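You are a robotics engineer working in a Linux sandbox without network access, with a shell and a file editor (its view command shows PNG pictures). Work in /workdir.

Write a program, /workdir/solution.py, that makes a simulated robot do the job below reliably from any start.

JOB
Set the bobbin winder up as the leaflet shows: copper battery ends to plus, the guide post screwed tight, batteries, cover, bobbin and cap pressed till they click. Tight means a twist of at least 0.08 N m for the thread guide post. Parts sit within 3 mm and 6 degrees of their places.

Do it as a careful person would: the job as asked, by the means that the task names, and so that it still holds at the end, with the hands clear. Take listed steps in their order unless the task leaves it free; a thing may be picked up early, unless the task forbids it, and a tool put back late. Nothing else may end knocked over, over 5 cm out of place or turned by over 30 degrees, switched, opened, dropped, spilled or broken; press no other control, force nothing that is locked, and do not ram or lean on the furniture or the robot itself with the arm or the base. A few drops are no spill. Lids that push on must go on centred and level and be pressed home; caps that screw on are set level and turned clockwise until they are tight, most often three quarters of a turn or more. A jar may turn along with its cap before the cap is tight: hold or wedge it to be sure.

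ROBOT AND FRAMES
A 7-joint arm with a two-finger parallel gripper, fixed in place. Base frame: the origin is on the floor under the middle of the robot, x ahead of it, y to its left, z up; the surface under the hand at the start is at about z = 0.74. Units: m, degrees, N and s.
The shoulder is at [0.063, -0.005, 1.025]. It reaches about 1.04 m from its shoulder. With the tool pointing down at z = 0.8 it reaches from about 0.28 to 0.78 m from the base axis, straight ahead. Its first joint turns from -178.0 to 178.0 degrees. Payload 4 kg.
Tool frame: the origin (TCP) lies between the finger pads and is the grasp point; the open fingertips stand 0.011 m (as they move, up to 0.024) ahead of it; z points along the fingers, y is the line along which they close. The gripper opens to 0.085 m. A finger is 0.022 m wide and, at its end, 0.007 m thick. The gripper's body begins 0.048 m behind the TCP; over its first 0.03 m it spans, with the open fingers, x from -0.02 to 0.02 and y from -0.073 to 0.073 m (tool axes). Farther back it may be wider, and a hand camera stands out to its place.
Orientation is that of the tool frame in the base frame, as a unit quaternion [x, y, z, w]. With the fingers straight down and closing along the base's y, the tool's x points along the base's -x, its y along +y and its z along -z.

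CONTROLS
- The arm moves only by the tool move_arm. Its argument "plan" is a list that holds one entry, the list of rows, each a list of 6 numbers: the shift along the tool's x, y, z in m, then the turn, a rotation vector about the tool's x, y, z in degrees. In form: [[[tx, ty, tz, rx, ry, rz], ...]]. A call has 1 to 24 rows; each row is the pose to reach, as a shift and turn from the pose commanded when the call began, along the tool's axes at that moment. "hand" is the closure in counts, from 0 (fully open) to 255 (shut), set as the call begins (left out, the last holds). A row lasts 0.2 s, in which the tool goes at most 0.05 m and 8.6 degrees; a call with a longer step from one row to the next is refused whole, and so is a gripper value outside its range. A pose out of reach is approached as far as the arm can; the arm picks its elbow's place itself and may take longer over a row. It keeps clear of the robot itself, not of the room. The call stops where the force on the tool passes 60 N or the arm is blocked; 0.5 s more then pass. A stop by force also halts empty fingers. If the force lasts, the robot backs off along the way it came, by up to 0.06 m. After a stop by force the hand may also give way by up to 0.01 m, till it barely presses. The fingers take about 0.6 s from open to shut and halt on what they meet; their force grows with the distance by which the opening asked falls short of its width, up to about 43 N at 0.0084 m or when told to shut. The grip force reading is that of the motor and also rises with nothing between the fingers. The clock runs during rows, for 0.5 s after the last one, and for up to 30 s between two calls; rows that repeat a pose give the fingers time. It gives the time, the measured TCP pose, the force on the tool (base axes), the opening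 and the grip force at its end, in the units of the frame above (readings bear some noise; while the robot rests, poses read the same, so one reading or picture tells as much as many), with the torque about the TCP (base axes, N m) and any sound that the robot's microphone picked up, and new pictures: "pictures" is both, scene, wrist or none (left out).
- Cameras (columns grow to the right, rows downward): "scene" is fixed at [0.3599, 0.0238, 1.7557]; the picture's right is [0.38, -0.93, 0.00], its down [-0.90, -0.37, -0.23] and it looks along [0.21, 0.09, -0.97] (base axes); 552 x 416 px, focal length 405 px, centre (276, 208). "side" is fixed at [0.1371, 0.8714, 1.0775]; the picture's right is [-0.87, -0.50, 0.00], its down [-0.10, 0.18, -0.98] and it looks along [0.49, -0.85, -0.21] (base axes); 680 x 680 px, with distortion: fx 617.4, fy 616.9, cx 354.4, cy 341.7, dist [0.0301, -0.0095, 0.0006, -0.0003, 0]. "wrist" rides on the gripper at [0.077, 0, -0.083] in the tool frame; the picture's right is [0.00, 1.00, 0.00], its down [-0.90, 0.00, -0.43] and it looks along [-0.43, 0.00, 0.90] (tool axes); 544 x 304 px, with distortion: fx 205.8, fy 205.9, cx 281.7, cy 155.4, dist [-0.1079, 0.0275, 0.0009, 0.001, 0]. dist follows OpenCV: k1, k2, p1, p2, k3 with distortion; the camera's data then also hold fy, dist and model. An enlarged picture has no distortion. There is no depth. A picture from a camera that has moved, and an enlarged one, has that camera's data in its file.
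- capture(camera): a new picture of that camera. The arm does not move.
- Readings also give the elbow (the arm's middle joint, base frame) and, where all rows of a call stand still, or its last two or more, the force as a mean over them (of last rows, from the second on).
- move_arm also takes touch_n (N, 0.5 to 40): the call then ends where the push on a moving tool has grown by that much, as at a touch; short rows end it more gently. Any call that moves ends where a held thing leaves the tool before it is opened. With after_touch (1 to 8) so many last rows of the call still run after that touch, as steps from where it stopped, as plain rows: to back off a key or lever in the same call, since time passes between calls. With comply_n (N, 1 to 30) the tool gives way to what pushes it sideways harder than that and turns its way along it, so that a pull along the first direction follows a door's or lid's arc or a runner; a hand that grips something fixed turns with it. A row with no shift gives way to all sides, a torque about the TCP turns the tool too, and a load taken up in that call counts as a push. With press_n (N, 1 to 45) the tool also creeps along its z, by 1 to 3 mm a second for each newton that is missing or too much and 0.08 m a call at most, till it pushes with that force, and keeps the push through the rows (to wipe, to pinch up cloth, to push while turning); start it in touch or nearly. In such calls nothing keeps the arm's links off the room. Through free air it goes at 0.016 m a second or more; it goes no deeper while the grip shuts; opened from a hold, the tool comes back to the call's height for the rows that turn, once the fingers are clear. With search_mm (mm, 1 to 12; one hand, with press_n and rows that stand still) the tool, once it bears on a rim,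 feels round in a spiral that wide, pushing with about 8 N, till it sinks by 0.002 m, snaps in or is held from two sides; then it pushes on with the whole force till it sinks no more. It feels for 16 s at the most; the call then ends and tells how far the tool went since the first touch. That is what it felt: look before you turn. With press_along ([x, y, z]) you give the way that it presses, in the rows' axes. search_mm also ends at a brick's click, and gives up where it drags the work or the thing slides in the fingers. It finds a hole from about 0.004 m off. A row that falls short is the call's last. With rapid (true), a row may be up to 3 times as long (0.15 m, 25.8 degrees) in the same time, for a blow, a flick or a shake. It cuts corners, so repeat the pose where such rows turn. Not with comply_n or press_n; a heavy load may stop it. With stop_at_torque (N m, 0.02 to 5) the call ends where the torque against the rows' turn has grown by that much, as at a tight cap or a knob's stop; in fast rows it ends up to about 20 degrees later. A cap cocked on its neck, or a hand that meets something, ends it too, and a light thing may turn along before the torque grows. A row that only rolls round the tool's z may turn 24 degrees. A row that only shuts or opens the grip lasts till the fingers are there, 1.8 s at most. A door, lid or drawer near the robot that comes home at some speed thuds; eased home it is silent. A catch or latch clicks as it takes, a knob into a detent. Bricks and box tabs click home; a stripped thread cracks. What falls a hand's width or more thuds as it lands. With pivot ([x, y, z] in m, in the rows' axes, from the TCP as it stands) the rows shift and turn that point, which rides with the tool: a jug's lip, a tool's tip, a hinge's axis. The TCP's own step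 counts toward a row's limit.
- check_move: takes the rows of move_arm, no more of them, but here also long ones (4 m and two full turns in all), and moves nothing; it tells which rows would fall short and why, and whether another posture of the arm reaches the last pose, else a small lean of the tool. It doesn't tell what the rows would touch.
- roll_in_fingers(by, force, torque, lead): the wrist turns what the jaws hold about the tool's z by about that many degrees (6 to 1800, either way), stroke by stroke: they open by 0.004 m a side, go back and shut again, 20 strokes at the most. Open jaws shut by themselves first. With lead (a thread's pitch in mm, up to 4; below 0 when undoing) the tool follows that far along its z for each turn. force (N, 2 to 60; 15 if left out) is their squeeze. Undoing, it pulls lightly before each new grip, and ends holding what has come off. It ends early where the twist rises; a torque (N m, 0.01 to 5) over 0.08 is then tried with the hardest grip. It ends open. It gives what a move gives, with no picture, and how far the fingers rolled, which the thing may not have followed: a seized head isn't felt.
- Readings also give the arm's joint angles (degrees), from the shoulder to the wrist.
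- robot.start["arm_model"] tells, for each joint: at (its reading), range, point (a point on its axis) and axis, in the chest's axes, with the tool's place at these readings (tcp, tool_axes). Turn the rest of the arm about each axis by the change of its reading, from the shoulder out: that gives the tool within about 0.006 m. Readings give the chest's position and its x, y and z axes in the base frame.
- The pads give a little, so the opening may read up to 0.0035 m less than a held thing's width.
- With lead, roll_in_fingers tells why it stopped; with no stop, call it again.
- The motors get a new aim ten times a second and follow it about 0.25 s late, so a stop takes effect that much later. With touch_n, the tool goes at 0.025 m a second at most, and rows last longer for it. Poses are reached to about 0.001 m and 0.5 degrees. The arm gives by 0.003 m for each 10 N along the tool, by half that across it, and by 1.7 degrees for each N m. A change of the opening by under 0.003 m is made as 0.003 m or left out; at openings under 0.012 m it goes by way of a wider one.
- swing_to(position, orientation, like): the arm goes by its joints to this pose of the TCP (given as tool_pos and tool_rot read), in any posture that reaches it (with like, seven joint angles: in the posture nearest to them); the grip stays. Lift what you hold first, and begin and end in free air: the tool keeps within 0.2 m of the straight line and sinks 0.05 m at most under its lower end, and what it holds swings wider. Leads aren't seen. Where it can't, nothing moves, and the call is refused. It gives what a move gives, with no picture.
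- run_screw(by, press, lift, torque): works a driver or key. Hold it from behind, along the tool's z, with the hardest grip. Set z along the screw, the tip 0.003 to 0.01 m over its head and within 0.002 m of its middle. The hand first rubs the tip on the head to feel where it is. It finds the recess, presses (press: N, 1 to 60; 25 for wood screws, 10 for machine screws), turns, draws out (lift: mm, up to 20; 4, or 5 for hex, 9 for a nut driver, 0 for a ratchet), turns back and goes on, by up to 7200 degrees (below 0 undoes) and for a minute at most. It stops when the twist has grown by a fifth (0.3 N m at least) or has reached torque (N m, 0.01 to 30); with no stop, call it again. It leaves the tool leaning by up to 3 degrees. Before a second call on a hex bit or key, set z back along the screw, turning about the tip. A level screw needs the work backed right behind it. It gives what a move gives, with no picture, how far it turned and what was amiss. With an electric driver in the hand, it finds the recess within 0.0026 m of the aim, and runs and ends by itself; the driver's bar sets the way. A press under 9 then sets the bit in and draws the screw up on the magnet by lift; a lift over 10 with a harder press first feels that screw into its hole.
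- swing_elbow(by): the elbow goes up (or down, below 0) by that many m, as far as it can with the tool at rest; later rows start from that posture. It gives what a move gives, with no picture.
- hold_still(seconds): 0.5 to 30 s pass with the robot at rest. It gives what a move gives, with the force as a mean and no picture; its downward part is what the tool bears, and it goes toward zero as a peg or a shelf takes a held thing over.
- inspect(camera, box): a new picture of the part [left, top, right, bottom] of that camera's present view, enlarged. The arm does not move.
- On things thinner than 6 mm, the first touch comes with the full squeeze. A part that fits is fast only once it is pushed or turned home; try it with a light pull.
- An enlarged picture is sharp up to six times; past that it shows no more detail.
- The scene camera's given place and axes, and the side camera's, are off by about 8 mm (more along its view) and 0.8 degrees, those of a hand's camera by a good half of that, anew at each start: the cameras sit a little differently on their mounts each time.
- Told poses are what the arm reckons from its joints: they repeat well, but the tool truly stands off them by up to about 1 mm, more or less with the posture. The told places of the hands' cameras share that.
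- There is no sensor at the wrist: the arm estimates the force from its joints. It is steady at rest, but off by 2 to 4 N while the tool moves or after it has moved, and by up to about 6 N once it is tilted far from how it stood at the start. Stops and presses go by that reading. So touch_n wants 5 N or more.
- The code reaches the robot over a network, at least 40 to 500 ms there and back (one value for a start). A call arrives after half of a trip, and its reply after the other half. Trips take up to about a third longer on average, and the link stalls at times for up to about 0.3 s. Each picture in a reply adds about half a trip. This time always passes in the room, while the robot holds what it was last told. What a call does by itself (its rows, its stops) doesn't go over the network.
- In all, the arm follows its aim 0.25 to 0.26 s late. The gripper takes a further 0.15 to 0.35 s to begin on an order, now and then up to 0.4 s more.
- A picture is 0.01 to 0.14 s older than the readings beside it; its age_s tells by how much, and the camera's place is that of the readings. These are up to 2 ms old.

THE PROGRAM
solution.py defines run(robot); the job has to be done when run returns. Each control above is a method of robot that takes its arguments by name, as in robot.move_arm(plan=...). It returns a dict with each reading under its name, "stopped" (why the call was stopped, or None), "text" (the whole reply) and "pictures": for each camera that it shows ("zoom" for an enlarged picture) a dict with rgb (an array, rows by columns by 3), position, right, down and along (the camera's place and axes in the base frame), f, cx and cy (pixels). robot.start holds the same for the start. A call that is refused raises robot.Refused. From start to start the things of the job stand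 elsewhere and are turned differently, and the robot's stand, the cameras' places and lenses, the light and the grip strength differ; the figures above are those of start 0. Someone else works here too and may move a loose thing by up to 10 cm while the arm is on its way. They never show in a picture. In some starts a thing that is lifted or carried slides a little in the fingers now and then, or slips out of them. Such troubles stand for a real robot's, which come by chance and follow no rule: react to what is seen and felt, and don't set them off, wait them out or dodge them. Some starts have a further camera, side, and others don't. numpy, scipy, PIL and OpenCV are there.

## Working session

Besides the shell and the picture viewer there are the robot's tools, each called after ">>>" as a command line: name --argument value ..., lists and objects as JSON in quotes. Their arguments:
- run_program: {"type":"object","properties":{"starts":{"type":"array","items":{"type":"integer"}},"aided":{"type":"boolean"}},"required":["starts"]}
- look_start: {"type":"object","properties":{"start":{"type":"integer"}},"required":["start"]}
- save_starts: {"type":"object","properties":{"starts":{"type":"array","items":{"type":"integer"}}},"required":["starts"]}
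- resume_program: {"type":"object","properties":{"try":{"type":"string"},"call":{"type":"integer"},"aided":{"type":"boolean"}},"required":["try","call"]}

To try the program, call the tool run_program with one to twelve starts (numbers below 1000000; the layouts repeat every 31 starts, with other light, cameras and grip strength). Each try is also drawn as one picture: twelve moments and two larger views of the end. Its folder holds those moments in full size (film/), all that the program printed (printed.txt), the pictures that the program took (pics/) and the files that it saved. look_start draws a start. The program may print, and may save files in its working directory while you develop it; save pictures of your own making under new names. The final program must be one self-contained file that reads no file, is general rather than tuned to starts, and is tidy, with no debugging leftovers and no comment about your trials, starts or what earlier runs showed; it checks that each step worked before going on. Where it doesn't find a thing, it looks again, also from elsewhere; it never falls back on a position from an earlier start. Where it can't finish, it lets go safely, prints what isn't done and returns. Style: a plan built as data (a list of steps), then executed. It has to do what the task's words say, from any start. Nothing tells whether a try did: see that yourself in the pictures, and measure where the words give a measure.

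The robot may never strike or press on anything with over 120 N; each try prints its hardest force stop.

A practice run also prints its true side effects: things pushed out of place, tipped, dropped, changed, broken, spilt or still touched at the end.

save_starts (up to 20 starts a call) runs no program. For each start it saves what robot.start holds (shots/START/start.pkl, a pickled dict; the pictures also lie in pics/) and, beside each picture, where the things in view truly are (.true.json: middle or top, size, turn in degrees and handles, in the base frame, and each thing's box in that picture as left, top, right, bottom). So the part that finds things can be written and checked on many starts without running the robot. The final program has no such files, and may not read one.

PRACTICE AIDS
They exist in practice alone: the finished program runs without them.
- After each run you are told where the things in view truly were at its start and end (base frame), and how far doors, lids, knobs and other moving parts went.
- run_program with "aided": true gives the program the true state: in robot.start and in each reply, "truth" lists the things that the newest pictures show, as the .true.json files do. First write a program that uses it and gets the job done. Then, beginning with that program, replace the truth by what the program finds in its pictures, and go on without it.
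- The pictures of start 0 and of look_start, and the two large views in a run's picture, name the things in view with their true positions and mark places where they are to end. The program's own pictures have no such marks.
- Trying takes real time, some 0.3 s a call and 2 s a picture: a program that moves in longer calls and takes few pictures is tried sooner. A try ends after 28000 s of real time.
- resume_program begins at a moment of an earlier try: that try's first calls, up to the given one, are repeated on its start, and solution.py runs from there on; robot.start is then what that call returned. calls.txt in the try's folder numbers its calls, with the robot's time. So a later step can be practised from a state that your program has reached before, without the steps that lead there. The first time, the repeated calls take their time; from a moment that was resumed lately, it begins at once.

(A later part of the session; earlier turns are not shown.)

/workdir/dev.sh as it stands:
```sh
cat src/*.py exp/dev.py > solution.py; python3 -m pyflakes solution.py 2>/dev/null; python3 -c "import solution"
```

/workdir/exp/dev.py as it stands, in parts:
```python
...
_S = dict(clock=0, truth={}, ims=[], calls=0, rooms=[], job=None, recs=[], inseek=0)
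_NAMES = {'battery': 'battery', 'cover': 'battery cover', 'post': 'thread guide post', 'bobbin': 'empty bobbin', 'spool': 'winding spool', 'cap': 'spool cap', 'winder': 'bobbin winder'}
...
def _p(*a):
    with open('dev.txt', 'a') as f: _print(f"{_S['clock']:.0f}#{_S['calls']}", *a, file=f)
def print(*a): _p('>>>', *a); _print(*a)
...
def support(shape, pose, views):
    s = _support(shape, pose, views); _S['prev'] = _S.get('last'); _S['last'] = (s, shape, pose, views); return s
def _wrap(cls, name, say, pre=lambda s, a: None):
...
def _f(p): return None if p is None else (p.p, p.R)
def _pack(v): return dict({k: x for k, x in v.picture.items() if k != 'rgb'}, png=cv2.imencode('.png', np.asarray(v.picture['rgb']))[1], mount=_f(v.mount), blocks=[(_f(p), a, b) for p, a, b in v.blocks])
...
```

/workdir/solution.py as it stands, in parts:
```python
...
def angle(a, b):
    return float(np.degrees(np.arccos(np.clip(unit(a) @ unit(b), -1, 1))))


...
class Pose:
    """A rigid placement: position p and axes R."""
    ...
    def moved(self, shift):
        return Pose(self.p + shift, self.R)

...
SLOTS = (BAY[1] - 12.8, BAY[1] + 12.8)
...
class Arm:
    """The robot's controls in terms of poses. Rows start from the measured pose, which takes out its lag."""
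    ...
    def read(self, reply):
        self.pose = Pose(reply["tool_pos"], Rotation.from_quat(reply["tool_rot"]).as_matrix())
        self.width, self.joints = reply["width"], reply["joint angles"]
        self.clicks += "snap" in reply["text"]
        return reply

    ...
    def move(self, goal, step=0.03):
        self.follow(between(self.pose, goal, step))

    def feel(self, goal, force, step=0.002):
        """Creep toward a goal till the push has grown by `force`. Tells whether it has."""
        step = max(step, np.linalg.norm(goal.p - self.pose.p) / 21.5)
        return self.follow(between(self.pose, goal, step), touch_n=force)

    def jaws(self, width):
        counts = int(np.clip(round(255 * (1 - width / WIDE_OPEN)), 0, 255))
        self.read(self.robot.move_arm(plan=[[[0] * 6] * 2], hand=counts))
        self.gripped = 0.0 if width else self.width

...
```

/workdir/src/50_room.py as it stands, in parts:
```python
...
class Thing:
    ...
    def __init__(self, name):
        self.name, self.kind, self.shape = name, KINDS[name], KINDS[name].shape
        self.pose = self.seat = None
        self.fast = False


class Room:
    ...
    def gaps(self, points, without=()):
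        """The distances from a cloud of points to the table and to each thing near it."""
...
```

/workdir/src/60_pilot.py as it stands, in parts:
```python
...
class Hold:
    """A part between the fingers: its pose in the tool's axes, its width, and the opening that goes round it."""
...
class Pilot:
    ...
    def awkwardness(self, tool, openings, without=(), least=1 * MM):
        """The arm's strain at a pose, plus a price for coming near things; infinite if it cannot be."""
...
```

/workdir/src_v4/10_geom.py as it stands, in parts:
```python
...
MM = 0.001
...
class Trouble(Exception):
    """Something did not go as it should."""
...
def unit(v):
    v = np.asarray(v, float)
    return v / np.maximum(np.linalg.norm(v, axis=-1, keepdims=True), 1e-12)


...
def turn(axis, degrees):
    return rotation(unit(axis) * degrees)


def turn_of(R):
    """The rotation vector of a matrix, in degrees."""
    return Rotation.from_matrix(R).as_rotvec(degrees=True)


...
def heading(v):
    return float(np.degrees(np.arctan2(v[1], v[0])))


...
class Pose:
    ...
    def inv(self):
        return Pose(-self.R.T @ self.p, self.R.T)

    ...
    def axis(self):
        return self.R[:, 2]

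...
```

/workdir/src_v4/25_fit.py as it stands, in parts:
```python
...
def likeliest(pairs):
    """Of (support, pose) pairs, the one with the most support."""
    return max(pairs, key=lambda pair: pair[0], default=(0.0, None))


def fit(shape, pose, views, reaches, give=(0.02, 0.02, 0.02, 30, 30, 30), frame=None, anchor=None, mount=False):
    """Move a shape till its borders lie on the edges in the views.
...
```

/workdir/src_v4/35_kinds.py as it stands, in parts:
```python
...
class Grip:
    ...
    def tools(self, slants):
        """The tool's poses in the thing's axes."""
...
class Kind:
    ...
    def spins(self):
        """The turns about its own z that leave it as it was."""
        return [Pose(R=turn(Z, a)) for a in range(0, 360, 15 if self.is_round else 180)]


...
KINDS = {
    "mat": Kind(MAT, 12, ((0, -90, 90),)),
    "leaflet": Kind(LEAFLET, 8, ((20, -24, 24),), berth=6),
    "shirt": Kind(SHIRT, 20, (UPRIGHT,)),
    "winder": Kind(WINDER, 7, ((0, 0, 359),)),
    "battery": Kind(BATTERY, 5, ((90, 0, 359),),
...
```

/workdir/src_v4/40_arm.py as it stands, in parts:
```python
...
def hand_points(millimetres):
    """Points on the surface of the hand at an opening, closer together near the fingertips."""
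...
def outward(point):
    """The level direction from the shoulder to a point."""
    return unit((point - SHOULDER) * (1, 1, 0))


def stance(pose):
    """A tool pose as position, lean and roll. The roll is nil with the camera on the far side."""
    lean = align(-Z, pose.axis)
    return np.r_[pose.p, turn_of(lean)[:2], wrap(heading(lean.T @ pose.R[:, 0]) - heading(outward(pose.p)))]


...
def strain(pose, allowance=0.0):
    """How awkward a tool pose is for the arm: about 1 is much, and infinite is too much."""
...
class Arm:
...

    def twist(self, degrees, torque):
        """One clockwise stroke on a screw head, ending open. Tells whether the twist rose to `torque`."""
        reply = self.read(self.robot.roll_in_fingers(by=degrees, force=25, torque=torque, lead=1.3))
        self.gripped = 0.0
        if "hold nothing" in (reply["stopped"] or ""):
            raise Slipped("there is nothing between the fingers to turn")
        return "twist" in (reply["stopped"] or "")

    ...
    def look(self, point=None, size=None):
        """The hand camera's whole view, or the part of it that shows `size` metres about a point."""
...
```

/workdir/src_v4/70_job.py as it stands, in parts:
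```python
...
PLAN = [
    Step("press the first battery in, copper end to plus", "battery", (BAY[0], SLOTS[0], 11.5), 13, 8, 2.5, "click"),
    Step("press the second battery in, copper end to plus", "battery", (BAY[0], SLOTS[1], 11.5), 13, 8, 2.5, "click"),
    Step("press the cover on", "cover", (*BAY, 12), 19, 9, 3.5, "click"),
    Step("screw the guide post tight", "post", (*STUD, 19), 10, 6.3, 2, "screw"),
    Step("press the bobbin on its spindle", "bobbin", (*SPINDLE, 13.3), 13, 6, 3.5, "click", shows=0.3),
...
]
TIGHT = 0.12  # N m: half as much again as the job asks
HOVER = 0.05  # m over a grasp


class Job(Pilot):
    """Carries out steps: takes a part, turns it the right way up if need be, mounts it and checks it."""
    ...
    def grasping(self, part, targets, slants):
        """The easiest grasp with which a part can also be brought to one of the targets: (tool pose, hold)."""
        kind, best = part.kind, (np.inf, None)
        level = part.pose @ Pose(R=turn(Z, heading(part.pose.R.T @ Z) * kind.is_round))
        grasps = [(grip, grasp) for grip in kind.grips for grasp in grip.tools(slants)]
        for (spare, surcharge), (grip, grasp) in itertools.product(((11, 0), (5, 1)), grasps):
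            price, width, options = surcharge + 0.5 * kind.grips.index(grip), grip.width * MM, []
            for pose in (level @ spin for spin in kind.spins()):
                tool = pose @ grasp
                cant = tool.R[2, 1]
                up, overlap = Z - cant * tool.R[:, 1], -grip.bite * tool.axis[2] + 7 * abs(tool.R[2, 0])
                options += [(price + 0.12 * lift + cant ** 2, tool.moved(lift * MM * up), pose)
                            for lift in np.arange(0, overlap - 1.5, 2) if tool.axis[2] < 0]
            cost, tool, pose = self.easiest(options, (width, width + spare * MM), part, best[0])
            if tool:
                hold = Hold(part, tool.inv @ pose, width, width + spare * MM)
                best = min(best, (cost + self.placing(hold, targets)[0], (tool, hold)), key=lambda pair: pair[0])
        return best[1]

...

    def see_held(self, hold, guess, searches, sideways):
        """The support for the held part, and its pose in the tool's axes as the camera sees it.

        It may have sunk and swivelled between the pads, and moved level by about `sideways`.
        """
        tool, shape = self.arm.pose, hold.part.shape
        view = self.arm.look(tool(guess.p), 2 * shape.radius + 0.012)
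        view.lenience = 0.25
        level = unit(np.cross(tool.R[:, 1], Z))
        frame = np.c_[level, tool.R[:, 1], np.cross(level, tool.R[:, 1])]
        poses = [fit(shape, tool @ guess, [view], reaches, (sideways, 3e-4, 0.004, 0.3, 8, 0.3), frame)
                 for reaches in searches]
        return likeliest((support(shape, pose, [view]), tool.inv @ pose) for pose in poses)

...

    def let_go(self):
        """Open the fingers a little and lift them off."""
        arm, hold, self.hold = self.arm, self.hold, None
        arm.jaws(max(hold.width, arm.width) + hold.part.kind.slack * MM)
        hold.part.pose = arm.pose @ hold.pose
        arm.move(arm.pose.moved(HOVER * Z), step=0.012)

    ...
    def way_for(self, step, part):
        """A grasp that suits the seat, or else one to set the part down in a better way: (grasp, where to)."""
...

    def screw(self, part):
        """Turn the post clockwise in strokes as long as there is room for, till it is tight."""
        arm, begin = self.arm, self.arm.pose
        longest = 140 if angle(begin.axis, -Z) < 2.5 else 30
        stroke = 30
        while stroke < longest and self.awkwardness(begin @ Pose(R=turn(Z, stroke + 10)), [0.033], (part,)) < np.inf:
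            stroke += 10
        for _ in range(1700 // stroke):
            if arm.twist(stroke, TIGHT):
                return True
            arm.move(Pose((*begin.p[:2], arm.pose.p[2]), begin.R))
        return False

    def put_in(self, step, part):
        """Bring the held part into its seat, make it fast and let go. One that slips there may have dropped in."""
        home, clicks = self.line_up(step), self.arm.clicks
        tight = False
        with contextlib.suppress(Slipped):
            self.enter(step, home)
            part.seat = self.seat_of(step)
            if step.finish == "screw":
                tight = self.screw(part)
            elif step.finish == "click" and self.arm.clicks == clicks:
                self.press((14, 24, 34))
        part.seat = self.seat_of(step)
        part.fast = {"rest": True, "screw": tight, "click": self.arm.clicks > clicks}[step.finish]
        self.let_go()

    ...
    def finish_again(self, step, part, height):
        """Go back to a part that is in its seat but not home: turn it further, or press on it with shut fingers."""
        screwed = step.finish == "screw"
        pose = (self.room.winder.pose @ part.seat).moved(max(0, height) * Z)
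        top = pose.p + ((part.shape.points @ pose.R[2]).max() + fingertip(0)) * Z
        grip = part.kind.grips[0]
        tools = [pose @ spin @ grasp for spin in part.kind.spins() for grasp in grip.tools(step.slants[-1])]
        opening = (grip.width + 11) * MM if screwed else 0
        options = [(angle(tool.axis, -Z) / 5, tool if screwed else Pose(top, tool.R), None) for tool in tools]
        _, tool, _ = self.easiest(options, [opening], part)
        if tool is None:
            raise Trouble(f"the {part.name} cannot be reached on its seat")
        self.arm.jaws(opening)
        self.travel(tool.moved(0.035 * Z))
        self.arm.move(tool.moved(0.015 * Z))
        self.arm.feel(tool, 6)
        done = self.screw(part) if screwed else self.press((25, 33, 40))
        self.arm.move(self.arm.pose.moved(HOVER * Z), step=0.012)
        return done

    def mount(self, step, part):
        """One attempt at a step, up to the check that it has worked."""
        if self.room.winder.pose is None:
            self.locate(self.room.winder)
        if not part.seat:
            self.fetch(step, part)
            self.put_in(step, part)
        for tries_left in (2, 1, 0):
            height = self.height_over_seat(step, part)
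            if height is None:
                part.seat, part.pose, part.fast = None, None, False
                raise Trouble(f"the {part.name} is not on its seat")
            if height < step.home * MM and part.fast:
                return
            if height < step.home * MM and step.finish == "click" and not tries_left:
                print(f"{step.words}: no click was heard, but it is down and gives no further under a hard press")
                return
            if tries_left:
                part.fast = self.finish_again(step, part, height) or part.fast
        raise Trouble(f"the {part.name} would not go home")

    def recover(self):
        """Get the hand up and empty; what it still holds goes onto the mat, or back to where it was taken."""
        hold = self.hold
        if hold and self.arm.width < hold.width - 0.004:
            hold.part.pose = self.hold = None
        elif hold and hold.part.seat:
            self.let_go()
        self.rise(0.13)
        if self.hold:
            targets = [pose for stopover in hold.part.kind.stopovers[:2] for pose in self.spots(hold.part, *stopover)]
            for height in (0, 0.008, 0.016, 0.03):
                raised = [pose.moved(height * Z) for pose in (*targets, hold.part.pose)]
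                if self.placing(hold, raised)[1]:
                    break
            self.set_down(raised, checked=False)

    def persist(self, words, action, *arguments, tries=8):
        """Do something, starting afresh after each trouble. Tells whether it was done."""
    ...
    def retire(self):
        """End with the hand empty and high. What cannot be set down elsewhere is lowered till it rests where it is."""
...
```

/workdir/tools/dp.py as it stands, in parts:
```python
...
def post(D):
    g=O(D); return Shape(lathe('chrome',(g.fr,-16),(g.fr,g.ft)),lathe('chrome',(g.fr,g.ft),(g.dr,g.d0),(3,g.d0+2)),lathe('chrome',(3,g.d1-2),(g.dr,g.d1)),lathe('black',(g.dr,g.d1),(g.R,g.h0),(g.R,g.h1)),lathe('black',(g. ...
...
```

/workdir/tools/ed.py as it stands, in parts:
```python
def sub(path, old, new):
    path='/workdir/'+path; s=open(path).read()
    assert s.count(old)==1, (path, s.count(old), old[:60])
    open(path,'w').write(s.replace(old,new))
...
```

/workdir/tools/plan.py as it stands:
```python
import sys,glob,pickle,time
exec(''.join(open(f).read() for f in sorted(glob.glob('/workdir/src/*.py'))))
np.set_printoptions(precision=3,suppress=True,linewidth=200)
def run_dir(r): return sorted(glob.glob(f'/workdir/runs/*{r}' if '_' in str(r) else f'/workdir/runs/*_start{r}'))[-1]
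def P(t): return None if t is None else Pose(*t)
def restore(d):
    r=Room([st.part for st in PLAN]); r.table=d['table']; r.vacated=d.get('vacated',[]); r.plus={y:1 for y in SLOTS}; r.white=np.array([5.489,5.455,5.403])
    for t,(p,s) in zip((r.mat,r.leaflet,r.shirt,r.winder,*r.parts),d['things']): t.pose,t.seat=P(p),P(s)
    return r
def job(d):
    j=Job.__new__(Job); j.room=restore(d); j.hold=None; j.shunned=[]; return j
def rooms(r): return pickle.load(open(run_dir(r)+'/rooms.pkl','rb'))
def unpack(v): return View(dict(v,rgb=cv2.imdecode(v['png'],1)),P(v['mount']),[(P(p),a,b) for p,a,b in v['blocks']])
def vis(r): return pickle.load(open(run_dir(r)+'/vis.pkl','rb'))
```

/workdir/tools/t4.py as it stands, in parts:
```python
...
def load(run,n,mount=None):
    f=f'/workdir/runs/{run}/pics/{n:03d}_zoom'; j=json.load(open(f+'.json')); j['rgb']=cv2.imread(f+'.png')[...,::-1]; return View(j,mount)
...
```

>>> resume_program --try "039_start224" --call 198 --aided true

```text
start 224: the program ran to its end; ended at 307 s after 1 calls; force stops 0; side effects: bw guide is still touched; picture: runs/043_start224/film.png
truly, at the start (base frame, m): bobbin winder middle [0.691, 0.169, 0.791], turned 132.0 degrees; winding spool middle [0.804, 0.407, 0.755], turned 90.0 degrees; battery middle [0.592, -0.033, 0.756], turned -88.0 degrees; battery middle [0.642, -0.031, 0.756], turned -88.0 degrees; battery cover middle [0.491, -0.036, 0.752], turned 6.0 degrees; thread guide post middle [0.695, 0.314, 0.76], turned -67.0 degrees; empty bobbin middle [0.477, 0.278, 0.746], turned -142.0 degrees; spool cap middle [0.553, 0.168, 0.757], turned -55.0 degrees; bobbin winder board middle [0.658, 0.16, 0.746], turned -88.0 degrees
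truly, at the end (base frame, m): bobbin winder middle [0.691, 0.169, 0.791], turned 132.0 degrees; winding spool middle [0.804, 0.407, 0.755], turned 90.0 degrees; battery cover middle [0.657, 0.203, 0.791], turned -48.0 degrees; thread guide post middle [0.753, 0.138, 0.805], turned -34.0 degrees; empty bobbin middle [0.477, 0.278, 0.746], turned -142.0 degrees; spool cap middle [0.553, 0.168, 0.757], turned -55.0 degrees; bobbin winder board middle [0.659, 0.16, 0.746], turned -88.0 degrees; bobbin winder leaflet middle [0.92, 0.291, 0.873], turned -92.0 degrees; teal t-shirt middle [0.847, -0.271, 0.768], its own corners (two of the hem, then the upper outer ends) [[0.784, -0.252, 0.742], [0.813, -0.34, 0.742], [0.843, -0.367, 0.741], [0.803, -0.188, 0.741]], the middle of its top edge [0.947, -0.292, 0.742], 20% lying open
[748.9 137.9 830.9] tilt 12.2 w 0.0211 post [0.753, 0.138, 0.805] 8 in tool [-1.5  0.9 26.2]
```

>>> resume_program --try "039_start224" --call 202 --aided true

```text
start 224: the program ran to its end; ended at 311 s after 1 calls; force stops 0; side effects: bw guide is still touched; picture: runs/044_start224/film.png
truly, at the start (base frame, m): bobbin winder middle [0.691, 0.169, 0.791], turned 132.0 degrees; winding spool middle [0.804, 0.407, 0.755], turned 90.0 degrees; battery middle [0.592, -0.033, 0.756], turned -88.0 degrees; battery middle [0.642, -0.031, 0.756], turned -88.0 degrees; battery cover middle [0.491, -0.036, 0.752], turned 6.0 degrees; thread guide post middle [0.695, 0.314, 0.76], turned -67.0 degrees; empty bobbin middle [0.477, 0.278, 0.746], turned -142.0 degrees; spool cap middle [0.553, 0.168, 0.757], turned -55.0 degrees; bobbin winder board middle [0.658, 0.16, 0.746], turned -88.0 degrees
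truly, at the end (base frame, m): bobbin winder middle [0.691, 0.169, 0.791], turned 132.0 degrees; winding spool middle [0.804, 0.407, 0.755], turned 90.0 degrees; battery cover middle [0.657, 0.203, 0.791], turned -48.0 degrees; thread guide post middle [0.755, 0.138, 0.806], turned -34.0 degrees; empty bobbin middle [0.477, 0.278, 0.746], turned -142.0 degrees; spool cap middle [0.553, 0.168, 0.757], turned -55.0 degrees; bobbin winder board middle [0.659, 0.16, 0.746], turned -88.0 degrees; bobbin winder leaflet middle [0.92, 0.291, 0.873], turned -92.0 degrees; teal t-shirt middle [0.847, -0.271, 0.768], its own corners (two of the hem, then the upper outer ends) [[0.784, -0.252, 0.742], [0.813, -0.34, 0.742], [0.843, -0.367, 0.741], [0.803, -0.188, 0.741]], the middle of its top edge [0.947, -0.292, 0.742], 20% lying open
[751.  138.8 832.7] tilt 11.8 w 0.0211 post [0.755, 0.138, 0.806] 8 in tool [-1.8  1.6 26.9]
```

```bash
cd /workdir && for f in runs/0[234]*/dev.txt; do case $f in *036_*|*037_*|*038_*) continue;; esac; awk -v f=${f:5:12} '/way_for post direct/{on=1; s=""; sl=$(NF-1)} on&&/line_up/{lu=$6} on&&/feel 6N/{s=s" "$5$6$7} on&&/ screw (True|False)/{print f, sl, lu, s, $4; on=0}' $f; done | sed 's/home//g' | cut -c1-150
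```

```text
020_start74/ slant0 t2  (-0.80.24.0) n10
020_start75/ slant0 t0  (0.30.23.0) n8
020_start76/ slant0 t1  (-0.30.43.3) n9
020_start77/ slant0 t0  (-0.0-0.53.1) n8
020_start78/ slant0 t1  (0.1-0.83.5) n8
022_start79/ slant0 t1  (0.7-0.32.8) n8
022_start86/ slant0 t1  (0.3-0.02.7) n8
022_start88/ slant0 t0  (0.4-0.43.2) n8
022_start90/ slant0 t0  (0.1-0.23.4) n9
022_start91/ slant8 t7  (0.3-0.11.8) n36
023_start80/ slant0 t0  (0.50.13.4) n8
023_start81/ slant0 t0  (0.70.63.2) n9
023_start82/ slant0 t2  (0.1-0.11.2) n8
023_start83/ slant0 t0  (-0.20.33.2) n10
023_start84/ slant0 t0  (-0.20.03.3) n8
023_start85/ slant4 t4  (0.30.62.8) n36
024_start87/ slant0 t1  (0.3-0.33.3) n8
024_start92/ slant0 t0  (0.8-0.83.2) n8
028_start94/ slant4 t4  (0.00.22.2) (-0.10.61.3) n8
028_start95/ slant0 t1  (0.5-0.82.4) (-0.1-0.60.1) n8
029_start110 slant0 t0  (0.3-0.43.8) n8
029_start112 slant0 t0  (0.00.12.0) n8
029_start113 slant0 t1  (0.30.20.2) n8
032_start215 slant8 t8  (-0.0-0.22.2) n36
032_start216 slant0 t0  (0.3-0.72.8) n8
035_start216 slant0 t0  (0.3-0.43.1) n8
040_start222 slant0 t0  (-0.10.51.7) n8
040_start224 slant4 t4  (0.40.13.5) n36
```

```bash
cd /workdir && cat > exp/y.py <<'EOF'
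def run(robot):
    arm = Arm.__new__(Arm); arm.robot = robot; arm.clicks = 0; arm.gripped = 0
    def show(r, tag):
        arm.read(r); print(tag, np.round(arm.pose.p * 1000, 1), 'tilt', round(angle(arm.pose.axis, -Z), 1), 'w', r['width'], 'f', r['force'],
              [l for l in r['text'].split('\n') if not l.startswith(('clock', 'tool_', 'force', 'width', 'joint', 'elbow', 'chest', 'grasp', 'wrist_t', 'mean'))])
    def truth():
        r = robot.inspect(camera='wrist', box=[182, 120, 382, 232])
        print('    truth', [(np.round(np.array(t['centre']) * 1000).tolist(), t.get('tilt'), t.get('yaw')) for t in r['truth'] if 'post' in t['name'] or t['name'] == 'bobbin winder'])
    show(robot.start, 'start'); truth()
    begin = arm.pose
    for i in range(5):
        show(robot.roll_in_fingers(by=-30, force=40, lead=-1.3), 'roll'); truth()
        if arm.width < 0.025: break
        arm.move(Pose((*begin.p[:2], arm.pose.p[2]), begin.R))
    arm.jaws(0)
    print(arm.feel(arm.pose.moved(0.02 * Z), 6), arm.width); truth()
EOF
cat src/*.py exp/y.py > solution.py
```

```text
(no output)
```

>>> resume_program --try "039_start224" --call 210 --aided true

```text
start 224: the program ran to its end; ended at 377 s after 19 calls; force stops 0; side effects: bw guide is still touched; picture: runs/045_start224/film.png
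truly, at the start (base frame, m): bobbin winder middle [0.691, 0.169, 0.791], turned 132.0 degrees; winding spool middle [0.804, 0.407, 0.755], turned 90.0 degrees; battery middle [0.592, -0.033, 0.756], turned -88.0 degrees; battery middle [0.642, -0.031, 0.756], turned -88.0 degrees; battery cover middle [0.491, -0.036, 0.752], turned 6.0 degrees; thread guide post middle [0.695, 0.314, 0.76], turned -67.0 degrees; empty bobbin middle [0.477, 0.278, 0.746], turned -142.0 degrees; spool cap middle [0.553, 0.168, 0.757], turned -55.0 degrees; bobbin winder board middle [0.658, 0.16, 0.746], turned -88.0 degrees
truly, at the end (base frame, m): bobbin winder middle [0.691, 0.169, 0.791], turned 132.0 degrees; winding spool middle [0.804, 0.407, 0.755], turned 90.0 degrees; battery cover middle [0.657, 0.203, 0.791], turned -48.0 degrees; thread guide post middle [0.755, 0.138, 0.822], turned 52.0 degrees; empty bobbin middle [0.477, 0.278, 0.746], turned -142.0 degrees; spool cap middle [0.553, 0.168, 0.757], turned -55.0 degrees; bobbin winder board middle [0.659, 0.16, 0.746], turned -88.0 degrees; bobbin winder leaflet middle [0.92, 0.291, 0.873], turned -92.0 degrees; teal t-shirt middle [0.847, -0.271, 0.768], its own corners (two of the hem, then the upper outer ends) [[0.784, -0.252, 0.742], [0.813, -0.34, 0.742], [0.843, -0.367, 0.741], [0.803, -0.188, 0.741]], the middle of its top edge [0.947, -0.292, 0.742], 20% lying open
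start [748.4 139.5 831.5] tilt 11.3 w 0.0405 f [0.2, -1.0, -2.3] []
    truth [([691.0, 169.0, 791.0], 0, 132.0), ([755.0, 138.0, 801.0], 0, -99.0)]
roll [748.2 139.2 831.9] tilt 11.8 w 0.0321 f [0.9, 0.3, -2.2] ['fingers rolled: -30.0', 'strokes: 1']
    truth [([691.0, 169.0, 791.0], 0, 132.0), ([755.0, 138.0, 801.0], 0, -68.0)]
roll [748.3 139.3 831.8] tilt 11.0 w 0.0323 f [1.5, -0.9, -0.5] ['fingers rolled: -30.0', 'strokes: 1']
    truth [([691.0, 169.0, 791.0], 0, 132.0), ([755.0, 138.0, 801.0], 0, -37.0)]
roll [748.  139.7 832.9] tilt 11.4 w 0.0323 f [1.0, -0.6, -0.9] ['fingers rolled: -30.0', 'strokes: 1']
    truth [([691.0, 169.0, 791.0], 0, 132.0), ([755.0, 138.0, 801.0], 0, -7.0)]
roll [748.2 139.4 832.8] tilt 11.2 w 0.0323 f [1.8, -1.1, -1.0] ['fingers rolled: -30.0', 'strokes: 1']
    truth [([691.0, 169.0, 791.0], 0, 132.0), ([755.0, 138.0, 801.0], 0, 22.0)]
roll [748.  139.6 832.3] tilt 11.4 w 0.0323 f [-0.3, -1.2, 0.3] ['fingers rolled: -30.0', 'strokes: 1']
    truth [([691.0, 169.0, 791.0], 0, 132.0), ([755.0, 138.0, 801.0], 0, 52.0)]
False 0.0216
    truth [([691.0, 169.0, 791.0], 0, 132.0), ([755.0, 138.0, 822.0], 0, 52.0)]
```

```bash
cd /workdir && cat > /tmp/e.py <<'EOF'
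import sys; sys.path.insert(0,'tools')
from ed import sub
sub('src/40_arm.py', '''    def twist(self, degrees, torque):
        """One clockwise stroke on a screw head, ending open. Tells whether the twist rose to `torque`."""
        reply = self.read(self.robot.roll_in_fingers(by=degrees, force=25, torque=torque, lead=1.3))
''', '''    def twist(self, degrees, **options):
        """One stroke on a screw head, clockwise if positive, ending open. Tells whether the twist has risen."""
        reply = self.read(self.robot.roll_in_fingers(by=degrees, **options))
''')
sub('src/70_job.py', '''TIGHT = 0.12  # N m: half as much again as the job asks
''', '''TIGHT = 0.12  # N m: half as much again as the job asks
LEAD, THREAD = 1.3, 1080  # the post's thread: its pitch in mm and its length in degrees
''')
sub('src/70_job.py', '''10, 6.3, 2, "screw"),''', '''10, 6.3, 1.4, "screw"),''')
s=open('src/70_job.py').read()
a=s.index('    def screw(self, part):'); b=s.index('    def put_in(')
s=s[:a]+'''    def screw(self, part, ahead):
        """Turn the post clockwise, in strokes as long as there is room for. Tells whether it has come tight.

        If it binds far short of the `ahead` degrees that it has yet to go, it is cross-threaded and is taken off.
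        """
        arm, begin = self.arm, self.arm.pose
        longest = 140 if angle(begin.axis, -Z) < 2.5 else 30
        stroke = 30
        while stroke < longest and self.awkwardness(begin @ Pose(R=turn(Z, stroke + 10)), [0.033], (part,)) < np.inf:
            stroke += 10
        for turned in range(stroke, THREAD + 700, stroke):
            binds = arm.twist(stroke, force=25, torque=TIGHT, lead=LEAD)
            if binds and turned > ahead - 360:
                return True
            arm.move(Pose((*begin.p[:2], arm.pose.p[2]), begin.R))
            if binds:
                self.unscrew(part, 120 + (turned if ahead >= THREAD else THREAD))
                raise Trouble(f"the {part.name} went on cross-threaded")
        return False

    def unscrew(self, part, degrees):
        """Turn the post back in short strokes, take hold of it and lift it off its stud."""
        arm, begin = self.arm, self.arm.pose
        for _ in range(0, degrees, 30):
            arm.twist(-30, force=40, lead=-LEAD)
            arm.move(begin)
        arm.jaws(0)
        pose = (self.room.winder.pose @ part.seat).moved(THREAD / 360 * LEAD * MM * Z)
        width = part.kind.grips[0].width * MM
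        self.hold = Hold(part, arm.pose.inv @ pose, width, width)
        part.dismount()
        arm.move(begin.moved(0.02 * Z), step=0.004)

'''+s[b:]
open('src/70_job.py','w').write(s)
sub('src/70_job.py', 'tight = self.screw(part)', 'tight = self.screw(part, THREAD)')
sub('src/70_job.py', 'done = self.screw(part) if screwed', 'done = self.screw(part, height / (LEAD * MM) * 360) if screwed')
sub('src/70_job.py', '''                part.seat, part.pose, part.fast = None, None, False
''', '''                part.dismount()
''')
sub('src/50_room.py', '''        self.pose = self.seat = None
        self.fast = False
''', '''        self.dismount()

    def dismount(self):
        self.pose = self.seat = None
        self.fast = False
''')
sub('src/70_job.py', '''for pose in (*targets, hold.part.pose)]''', '''for pose in (*targets, hold.part.pose) if pose]''')
s=open('src/70_job.py').read()
a=s.index('    def see_held('); b=s.index('    def let_go(')
s=s[:a]+'''    def see_held(self, hold, guess, searches, sideways=2e-5, swivels=(0.3,)):
        """The support for the held part, and its pose in the tool's axes as the camera sees it.

        It may have sunk between the pads, moved level by about `sideways` and swivelled by about one of `swivels`.
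        One view tells a swivel poorly, so that has to fit clearly better to be believed.
        """
        tool, shape = self.arm.pose, hold.part.shape
        view = self.arm.look(tool(guess.p), 2 * shape.radius + 0.012)
        view.lenience = 0.25
        level = unit(np.cross(tool.R[:, 1], Z))
        frame = np.c_[level, tool.R[:, 1], np.cross(level, tool.R[:, 1])]
        found = []
        for reaches, swivel in itertools.product(searches, swivels):
            pose = fit(shape, tool @ guess, [view], reaches, (sideways, 3e-4, 0.004, 0.3, swivel, 0.3), frame)
            found.append((support(shape, pose, [view]) - 0.08 * (swivel > 1), tool.inv @ pose))
        return likeliest(found)

    def check_hold(self):
        """Follow a part that has slid in the fingers."""
        hold = self.hold
        score, seen = self.see_held(hold, hold.seen, ((1.2, 0.7, 0.4), (6, 4, 2, 1.2, 0.7, 0.4)), swivels=(0.3, 8))
        if score < 0.45 * hold.clearness:
            raise Trouble(f"the {hold.part.name} has shifted in the fingers")
        if np.linalg.norm(seen.p - hold.seen.p) > 0.6 * MM or np.linalg.norm(turn_of(seen.R @ hold.seen.R.T)) > 2:
            hold.pose, hold.seen = seen @ hold.seen.inv @ hold.pose, seen

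'''+s[b:]
open('src/70_job.py','w').write(s)
# dev logging of held views
open('exp/dev.py','a').write('''
_S['heldlog'] = []
_look = Arm.look
def _look2(s, *a, **k): v = _look(s, *a, **k); _S['view'] = v; return v
Arm.look = _look2
def _keepheld(s, a, r, b):
    tr = _S['truth'].get(_NAMES[a[0].part.name]); p = s.arm.pose(a[1].p)
    _S['heldlog'].append(dict(call=_S['calls'], name=a[0].part.name, view=_pack(_S['view']), tool=_f(s.arm.pose), guess=_f(a[1]), pose=_f(a[0].pose), first=len(a[2]) == 1, truth=tr and min(tr, key=lambda t: np.linalg.norm(t['centre'] - p))))
    _pk.dump(_S['heldlog'], open('held.pkl', 'wb'))
_wrap(Job, 'see_held', _keepheld)
''')
EOF
python3 /tmp/e.py; sed -i 's/_wrap(Arm, .twist., lambda s, a, r, b: _S\[.tw.\].append/_wrap(Arm, "twist", lambda s, a, r, b: _S.setdefault("tw", []).append/' exp/dev.py; awk 'length>120{print FILENAME": "FNR}' src/*.py
cat > /tmp/t.py <<'EOF'
exec(open('/workdir/tools/plan.py').read())
d=[d for d in rooms('040_start222') if d['step']==3][0]
j=job(d); post=j.room.parts[3]; L=j.room.leaflet.pose
print('post',post.pose.p,post.pose.axis,'leaflet',L.p,heading(L.R[:,0]),angle(L.axis,Z), 'mat',j.room.mat.pose.p)
post.pose=Pose((0.753,0.246,post.pose.p[2]),post.pose.R)
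print('in leaflet',L.inv(post.pose.p))
for tilt in range(0,66,10):
  row=[]
  for roll in range(-180,180,30):
    o=outward(post.pose.p)
    for across in ('y','z'): pass
  
best=[]
kind=post.kind
level = post.pose @ Pose(R=turn(Z, heading(post.pose.R.T @ Z)))
for grip in kind.grips:
  for grasp in grip.tools(range(0,141,5)):
    for sp in kind.spins():
        tool=level@sp@grasp
        if tool.axis[2]>-0.3: continue
        w=grip.width*MM
        pts=tool(np.vstack([hand_points(round(x/MM)) for x in (w,w+0.005)]))
        g=j.room.gaps(pts,(post,))
        best.append((g.min(),grip.across,strain(tool),angle(tool.axis,-Z),stance(tool)[5],g.round(4)))
for ac in 'yz':
  for b in sorted([b for b in best if b[1]==ac],key=lambda b:-b[0])[:8]: print(b)
EOF
OMP_NUM_THREADS=1 python3 /tmp/t.py
```

```text
post [0.724 0.238 0.753] [-0.305  0.952  0.   ] leaflet [0.76  0.367 0.742] 1.8468869405022141 20.05233071802359 mat [0.587 0.2   0.751]
in leaflet [-0.014 -0.121  0.006]
(np.float64(-0.006931830430959346), 'y', inf, 50.00084534698604, np.float64(-91.4530796274754), array([-0.002,  0.016, -0.007]))
(np.float64(-0.006937968438376402), 'y', inf, 51.618372023912976, np.float64(79.47319633262578), array([-0.006, -0.004, -0.007]))
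(np.float64(-0.006937968438376402), 'y', inf, 51.618372023912976, np.float64(-100.5268036673742), array([-0.006, -0.   , -0.007]))
(np.float64(-0.00694415917588314), 'y', np.float64(0.5917840286409816), 30.37536083274165, np.float64(86.04238246318613), array([-0.006,  0.006, -0.007,  0.037]))
(np.float64(-0.00694415917588314), 'y', np.float64(0.650874493483943), 30.37536083274165, np.float64(-93.95761753681388), array([-0.006,  0.006, -0.007,  0.037]))
(np.float64(-0.006945962290642586), 'y', np.float64(0.6065011231071984), 30.000000010801372, np.float64(87.49987155670351), array([-0.005,  0.007, -0.007,  0.039]))
(np.float64(-0.006945962290642586), 'y', np.float64(0.6437917570342735), 30.000000010801372, np.float64(-92.50012844329648), array([-0.005,  0.007, -0.007,  0.039]))
(np.float64(-0.006955824796628589), 'y', inf, 50.00084534698604, np.float64(88.5469203725246), array([-0.002,  0.016, -0.007]))
(np.float64(-0.006650170077072207), 'z', np.float64(1.5000155303142135), 60.00000000360046, np.float64(-1.805593549102639), array([-0.002,  0.003, -0.006, -0.007,  0.025,  0.012,  0.002]))
(np.float64(-0.00680572620115843), 'z', np.float64(1.062515416409436), 45.000000006236164, np.float64(-1.7989679909624954), array([-0.001,  0.014, -0.007,  0.013]))
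(np.float64(-0.0069220951899877595), 'z', inf, 30.000000010801347, np.float64(178.20953881706504), array([-0.   ,  0.022, -0.007,  0.009,  0.025]))
(np.float64(-0.0069220951899877595), 'z', np.float64(0.4386602260243445), 30.000000010801347, np.float64(-1.7904611829349903), array([-0.   ,  0.022, -0.007,  0.048]))
(np.float64(-0.006975884786314883), 'z', inf, 0.0008453467206275572, np.float64(178.22968111458124), array([ 0.004, -0.007]))
(np.float64(-0.00698588058775595), 'z', inf, 15.00000002327365, np.float64(178.2399266641387), array([ 0.002, -0.007]))
(np.float64(-0.00698588058775595), 'z', inf, 15.00000002327365, np.float64(-1.7600733358612501), array([ 0.002, -0.007]))
(np.float64(-0.006986529493499477), 'z', inf, 15.00000002327365, np.float64(178.21931693505638), array([ 0.002,  0.025, -0.007,  0.043]))
```

```bash
cd /workdir && cat > /tmp/t.py <<'EOF'
exec(open('/workdir/tools/plan.py').read())
import collections
c=collections.defaultdict(list)
for f in sorted(glob.glob('/workdir/runs/0[234]*/rooms.pkl')):
    rs=pickle.load(open(f,'rb'))
    if not rs or rs[0]['things'][1][0] is None: continue
    n=int(f.split('start')[1].split('/')[0])%31
    c[n].append(P(rs[0]['things'][1][0]))
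for n,ps in sorted(c.items()):
    if len(ps)>1:
        ends=np.array([[ps[0].inv(p([0,y,0.01]))[0]*1000 for y in (-.15,0,.15)] for p in ps])
        print(n,len(ps),np.ptp(ends,axis=0).round(1),end=' | ')
EOF
python3 /tmp/t.py; cat > /tmp/e.py <<'EOF'
import sys; sys.path.insert(0,'tools')
from ed import sub
sub('src/70_job.py', '''        for (spare, surcharge), (grip, grasp) in itertools.product(((11, 0), (5, 1)), grasps):
''', '''        for (spare, sides, surcharge), (grip, grasp) in itertools.product(LEEWAYS, grasps):
''')
sub('src/70_job.py', '''                options += [(price + 0.12 * lift + cant ** 2, tool.moved(lift * MM * up), pose)
                            for lift in np.arange(0, overlap - 1.5, 2) if tool.axis[2] < 0]
''', '''                options += [(price + 0.12 * (lift + abs(side)) + cant ** 2,
                             tool.moved((lift * up + side * tool.R[:, 0]) * MM), pose)
                            for lift in np.arange(0, overlap - 1.5, 2) for side in sides if tool.axis[2] < 0]
''')
sub('src/70_job.py', '''HOVER = 0.05  # m over a grasp
''', '''HOVER = 0.05  # m over a grasp
# Ever more cramped ways to grasp: (spare opening in mm, shifts along the pads' width in mm, surcharge).
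LEEWAYS = (11, (0,), 0), (5, (0,), 1), (4, (-9, -5, 5, 9), 2)
''')
EOF
python3 /tmp/e.py; cat > /tmp/t2.py <<'EOF'
exec(open('/workdir/tools/plan.py').read())
d=[d for d in rooms('040_start222') if d['step']==3][0]
for berth in (6,3):
  object.__setattr__(KINDS['leaflet'],'berth',berth)
  j=job(d); post=j.room.parts[3]
  post.pose=Pose((0.753,0.246,post.pose.p[2]),turn(Z,-3)@post.pose.R)
  t=time.time()
  try:
    (tool,hold),via=j.way_for(PLAN[3],post)
    print(berth,'via' if via else 'direct',tool.p,angle(tool.axis,-Z),stance(tool)[5],hold.pose.p*1000,hold.width,hold.gape,time.time()-t)
  except Trouble as e: print(berth,e,time.time()-t)
EOF
OMP_NUM_THREADS=1 python3 /tmp/t2.py
```

```text
4 3 [0.3 0.4 0.5] | 5 2 [0.3 0.4 0.4] | 7 2 [1.6 1.8 2. ] | 12 2 [0.2 0.3 0.4] | 13 2 [0.5 0.2 0.8] | 14 2 [2.8 1.4 0.1] | 15 2 [1.8 2.  2.2] | 16 2 [1.7 1.7 1.7] | 17 4 [1.2 1.2 1.2] | 19 2 [0.2 0.4 0.6] | 20 2 [0.7 0.8 0.8] | 23 2 [0. 0. 0.] | 27 2 [0.5 0.9 1.2] | 29 2 [0.3 0.3 0.3] | 30 3 [0.4 0.3 0.3] | 6 the post cannot be reached 24.719747066497803
3 via [0.738 0.242 0.768] 30.000000010801347 -4.876348225698649 [ 6.     0.    21.558] 0.032 0.036000000000000004 17.10800528526306
```

```bash
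cd /workdir && cat > /tmp/e.py <<'EOF'
import sys; sys.path.insert(0,'tools')
from ed import sub
sub('src/35_kinds.py', '((20, -24, 24),), berth=6)', '((20, -24, 24),), berth=3)')
sub('src/70_job.py', '''            for pose in (level @ spin for spin in kind.spins()):
                tool = pose @ grasp
''', '''            if price >= best[0]:
                continue
            for pose in (level @ spin for spin in kind.spins()):
                tool = pose @ grasp
''')
EOF
python3 /tmp/e.py; sed -n '/def grasping/,/return best\[1\]/p' src/70_job.py
cat > tools/inject.py <<'EOF'
# usage: inject.py RUN STEP [seated]  -> solution.py that goes on from STEP with the room and mount of RUN
exec(open('/workdir/tools/plan.py').read())
r,k=sys.argv[1],int(sys.argv[2])
d=[d for d in rooms(r) if d['step']==k][0]; m=vis(r)[-1]['views'][0]['mount']
L=lambda t: None if t is None else (t[0].tolist(),t[1].tolist())
extra=sys.argv[3] if len(sys.argv)>3 else ''
code=f'''
def _run(robot):
    st = dict(robot.start); st['pictures'] = dict(robot.capture(camera='wrist')['pictures'], **robot.capture(camera='scene')['pictures']); robot.start = st
    job = Job(robot, [s.part for s in PLAN]); _S['job'] = job; r = job.room; P = lambda t: t and Pose(*t)
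    r.table = {d['table']}; r.plus = {{y: 1 for y in SLOTS}}; r.white = np.array([5.489, 5.455, 5.403]); job.arm.mount = P({L(m)})
    for t, (p, s) in zip((r.mat, r.leaflet, r.shirt, r.winder, *r.parts), {[(L(p),L(s)) for p,s in d['things']]}): t.pose, t.seat = P(p), P(s)
    _S['home'] = job.arm.pose
    {extra}
    print(job.persist(PLAN[{k}].words, job.mount, PLAN[{k}], r.parts[{k}], tries=4))
    job.retire()
'''
open('/workdir/solution.py','w').write(''.join(open(f).read() for f in sorted(glob.glob('/workdir/src/*.py'))+['/workdir/exp/dev.py'])+code)
EOF
python3 tools/inject.py 040_start222 3 "r.parts[3].pose = None"; tail -n 2 runs/039_start222/calls.txt
```

```text
    def grasping(self, part, targets, slants):
        """The easiest grasp with which a part can also be brought to one of the targets: (tool pose, hold)."""
        kind, best = part.kind, (np.inf, None)
        level = part.pose @ Pose(R=turn(Z, heading(part.pose.R.T @ Z) * kind.is_round))
        grasps = [(grip, grasp) for grip in kind.grips for grasp in grip.tools(slants)]
        for (spare, sides, surcharge), (grip, grasp) in itertools.product(LEEWAYS, grasps):
            price, width, options = surcharge + 0.5 * kind.grips.index(grip), grip.width * MM, []
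            if price >= best[0]:
                continue
            for pose in (level @ spin for spin in kind.spins()):
                tool = pose @ grasp
                cant = tool.R[2, 1]
                up, overlap = Z - cant * tool.R[:, 1], -grip.bite * tool.axis[2] + 7 * abs(tool.R[2, 0])
                options += [(price + 0.12 * (lift + abs(side)) + cant ** 2,
                             tool.moved((lift * up + side * tool.R[:, 0]) * MM), pose)
                            for lift in np.arange(0, overlap - 1.5, 2) for side in sides if tool.axis[2] < 0]
            cost, tool, pose = self.easiest(options, (width, width + spare * MM), part, best[0])
            if tool:
                hold = Hold(part, tool.inv @ pose, width, width + spare * MM)
                best = min(best, (cost + self.placing(hold, targets)[0], (tool, hold)), key=lambda pair: pair[0])
        return best[1]
170 334.7 s inspect
171 349.1 s move_arm
```

>>> resume_program --try "039_start222" --call 171 --aided true

```text
start 222: the program ran to its end; ended at 585 s after 83 calls; force stops 0; side effects: none; picture: runs/046_start222/film.png
truly, at the start (base frame, m): bobbin winder middle [0.565, 0.2, 0.791], turned -90.0 degrees; winding spool middle [0.469, 0.396, 0.77], turned -126.0 degrees; battery middle [0.51, 0.011, 0.756], turned -90.0 degrees; battery middle [0.56, 0.01, 0.756], turned -90.0 degrees; battery cover middle [0.682, 0.046, 0.761], turned 132.0 degrees; thread guide post middle [0.723, 0.238, 0.751], turned 17.0 degrees; empty bobbin middle [0.475, 0.117, 0.755], turned 77.0 degrees; spool cap middle [0.426, 0.16, 0.748], turned 30.0 degrees; teal t-shirt middle [0.797, -0.221, 0.768], its own corners (two of the hem, then the upper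 outer ends) [[0.734, -0.203, 0.742], [0.763, -0.29, 0.742], [0.793, -0.317, 0.741], [0.753, -0.138, 0.741]], the middle of its top edge [0.897, -0.242, 0.742], 20% lying open
truly, at the end (base frame, m): bobbin winder middle [0.565, 0.2, 0.791], turned -90.0 degrees; winding spool middle [0.469, 0.396, 0.77], turned -126.0 degrees; battery middle [0.58, 0.152, 0.79], turned -91.0 degrees; battery middle [0.554, 0.152, 0.79], turned -90.0 degrees; battery cover middle [0.567, 0.152, 0.791], turned -91.0 degrees; thread guide post middle [0.54, 0.267, 0.798], turned 164.0 degrees; empty bobbin middle [0.476, 0.117, 0.755], turned 77.0 degrees; spool cap middle [0.426, 0.16, 0.748], turned 30.0 degrees; bobbin winder board middle [0.585, 0.2, 0.746], turned -90.0 degrees; bobbin winder leaflet middle [0.855, 0.37, 0.873], turned -88.0 degrees
True
```

```bash
cd /workdir && cut -c1-150 runs/046_start222/dev.txt | head -40; python3 tools/inject.py 040_start224 3 "r.parts[3].seat = job.seat_of(PLAN[3]); r.parts[3].fast = True"
```

```text
352#5 seek post 81 (754 246 753) t90 az105 err(0.9 0.1 1.6) tt90 [4s]
361#9 recognise post 0.71 (754 246 753) t90 az104 err(1.4 -0.1 2.2) tt90 
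361#9 way_for post via mat (739 242 769) t30 r-5 slant90 w32/36 [17s]
385#12 confirm post True 0.85 (0.3 -0.1 -0.0) 0.0 
392#17 pick 0.78 d(-1.2 0.1 0.5) 0.0 w32.1 
394#19 check_hold 0.74 d(-0.0 0.2 -0.8) 0.0 w32.1 
399#21 feel 6N touch goal(-0.5 0.5 8.1) 
402#23 set_down (657 25 833) t0 r40 
406#27 recognise post 0.84 (659 27 762) t90 az132 err(0.8 -0.4 1.6) tt90 
406#27 way_for post via mat (646 40 778) t35 r-52 slant55 w22/33 [4s]
420#30 raise_elbow True 2.1s q(45 50 41 97 4 26 -70) to q(34 46 22 96 34 30 -96) 
420#31 confirm post True 0.85 (-0.1 -0.4 -0.0) 0.3 
427#36 pick 0.81 d(-0.1 -0.5 0.4) 0.3 w21.6 
430#38 check_hold 0.84 d(-0.9 -0.0 -0.6) 0.2 w21.6 
435#40 feel 6N touch goal(-0.3 -0.3 8.0) 
438#42 set_down (534 -42 835) t55 r-58 
443#46 recognise post 0.77 (527 -27 766) t0 az-160 err(1.4 -0.8 1.2) tt0 
443#46 way_for post direct (527 -27 792) t0 r-6 slant0 w22/33 
449#49 confirm post True 0.78 (-0.1 -0.0 -0.0) 2.9 
457#54 pick 0.75 d(-0.5 0.2 0.2) 0.0 w21.3 
462#56 raise_elbow True 1.5s q(11 47 -34 79 28 62 -20) to q(19 44 -18 79 14 59 -10) 
462#57 check_hold 0.87 d(-0.0 0.2 0.1) -0.1 w21.3 
462#58 confirm winder True 0.81 (0.0 -0.1 -0.1) 0.3 
462#58 line_up (541 266 826) t0 r1 q(19 44 -18 79 14 59 -10) 
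467#61 feel 6N touch home(0.1 0.5 2.8) 
575#76 screw True n8 140:2.2 140:1.8 .. 140:0.4 140:-0.1 
582#82 height_over_seat post 0.78 W0.82 True off(0.0 -0.0 -0.5) err(1.0 -0.9 1.0) tt0 
582#82 >>> True
585#83 cpu 37
```

>>> resume_program --try "039_start224" --call 211 --aided true

```text
start 224: the program ran to its end; ended at 614 s after 85 calls; force stops 0; side effects: none; picture: runs/047_start224/film.png
truly, at the start (base frame, m): bobbin winder middle [0.691, 0.169, 0.791], turned 132.0 degrees; winding spool middle [0.804, 0.407, 0.755], turned 90.0 degrees; battery middle [0.592, -0.033, 0.756], turned -88.0 degrees; battery middle [0.642, -0.031, 0.756], turned -88.0 degrees; battery cover middle [0.491, -0.036, 0.752], turned 6.0 degrees; thread guide post middle [0.695, 0.314, 0.76], turned -67.0 degrees; empty bobbin middle [0.477, 0.278, 0.746], turned -142.0 degrees; spool cap middle [0.553, 0.168, 0.757], turned -55.0 degrees; bobbin winder board middle [0.658, 0.16, 0.746], turned -88.0 degrees
truly, at the end (base frame, m): bobbin winder middle [0.692, 0.169, 0.791], turned 132.0 degrees; winding spool middle [0.804, 0.407, 0.755], turned 90.0 degrees; battery cover middle [0.658, 0.203, 0.791], turned -48.0 degrees; thread guide post middle [0.755, 0.138, 0.798], turned -56.0 degrees; empty bobbin middle [0.477, 0.278, 0.746], turned -142.0 degrees; spool cap middle [0.553, 0.168, 0.757], turned -55.0 degrees; bobbin winder board middle [0.658, 0.161, 0.746], turned -88.0 degrees; bobbin winder leaflet middle [0.92, 0.291, 0.873], turned -92.0 degrees
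True
```

```bash
cd /workdir && cut -c1-170 runs/047_start224/dev.txt | head -30; cat > exp/cock.py <<'EOF'

# ======== stress: set the post on cocked the first time
_enter = Job.enter
_C = []
def _center(s, step, home):
    if step.finish == 'screw' and not _C:
        _C.append(1); _p('COCK')
        foot = home(-0.012 * Z); level = s.arm.pose.R[:, 1]
        home = home.turned(turn(level, 8), foot)
    return _enter(s, step, home)
Job.enter = _center
EOF
cat src/*.py exp/dev.py exp/cock.py > solution.py
```

```text
342#6 height_over_seat post 0.73 W0.71 True off(-0.2 -0.6 2.3) err(1.1 1.5 0.2) tt0 
348#10 feel 6N none home(5.9 0.3 -54.9) 
604#79 screw True n35 30:-54.8 30:-55.1 .. 30:-56.2 30:-56.1 
605#80 finish_again True 
608#84 height_over_seat post 0.80 W0.80 True off(0.1 0.0 -0.6) err(0.8 1.7 -1.5) tt0 
608#84 >>> True
614#85 cpu 1
```

```bash
cd /workdir && cp solution.py /tmp/cock_solution.py; grep -n "roll_in" runs/046_start222/calls.txt | tail -2; cat > exp/y.py <<'EOF'
def run(robot):
    arm = Arm.__new__(Arm); arm.robot = robot; arm.clicks = 0; arm.gripped = 0
    def show(r, tag):
        arm.read(r); print(tag, r['clock'], 'w', r['width'], 'f', r['force'],
              [l for l in r['text'].split('\n') if not l.startswith(('clock', 'tool_', 'force', 'width', 'joint', 'elbow', 'chest', 'grasp', 'wrist_t', 'mean'))])
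    def truth():
        r = robot.inspect(camera='wrist', box=[182, 120, 382, 232])
        print('    truth', [(np.round(np.array(t['centre']) * 1000).tolist(), t.get('tilt'), t.get('yaw')) for t in r['truth'] if 'post' in t['name'] or t['name'] == 'bobbin winder'])
    show(robot.start, 'start'); truth()
    begin = arm.pose
    for by in (30 if angle(begin.axis, -Z) > 2.5 else 140, 30, 30, 30):
        show(robot.roll_in_fingers(by=by, force=25, torque=0.12, lead=1.3), 'roll'); truth()
        arm.move(Pose((*begin.p[:2], arm.pose.p[2]), begin.R))
EOF
cat src/*.py exp/y.py > solution.py; grep -n "roll_in" runs/039_start221/calls.txt | tail -1
```

```text
245:245 555.1 s roll_in_fingers
247:247 575.3 s roll_in_fingers
205:205 463.1 s roll_in_fingers
```

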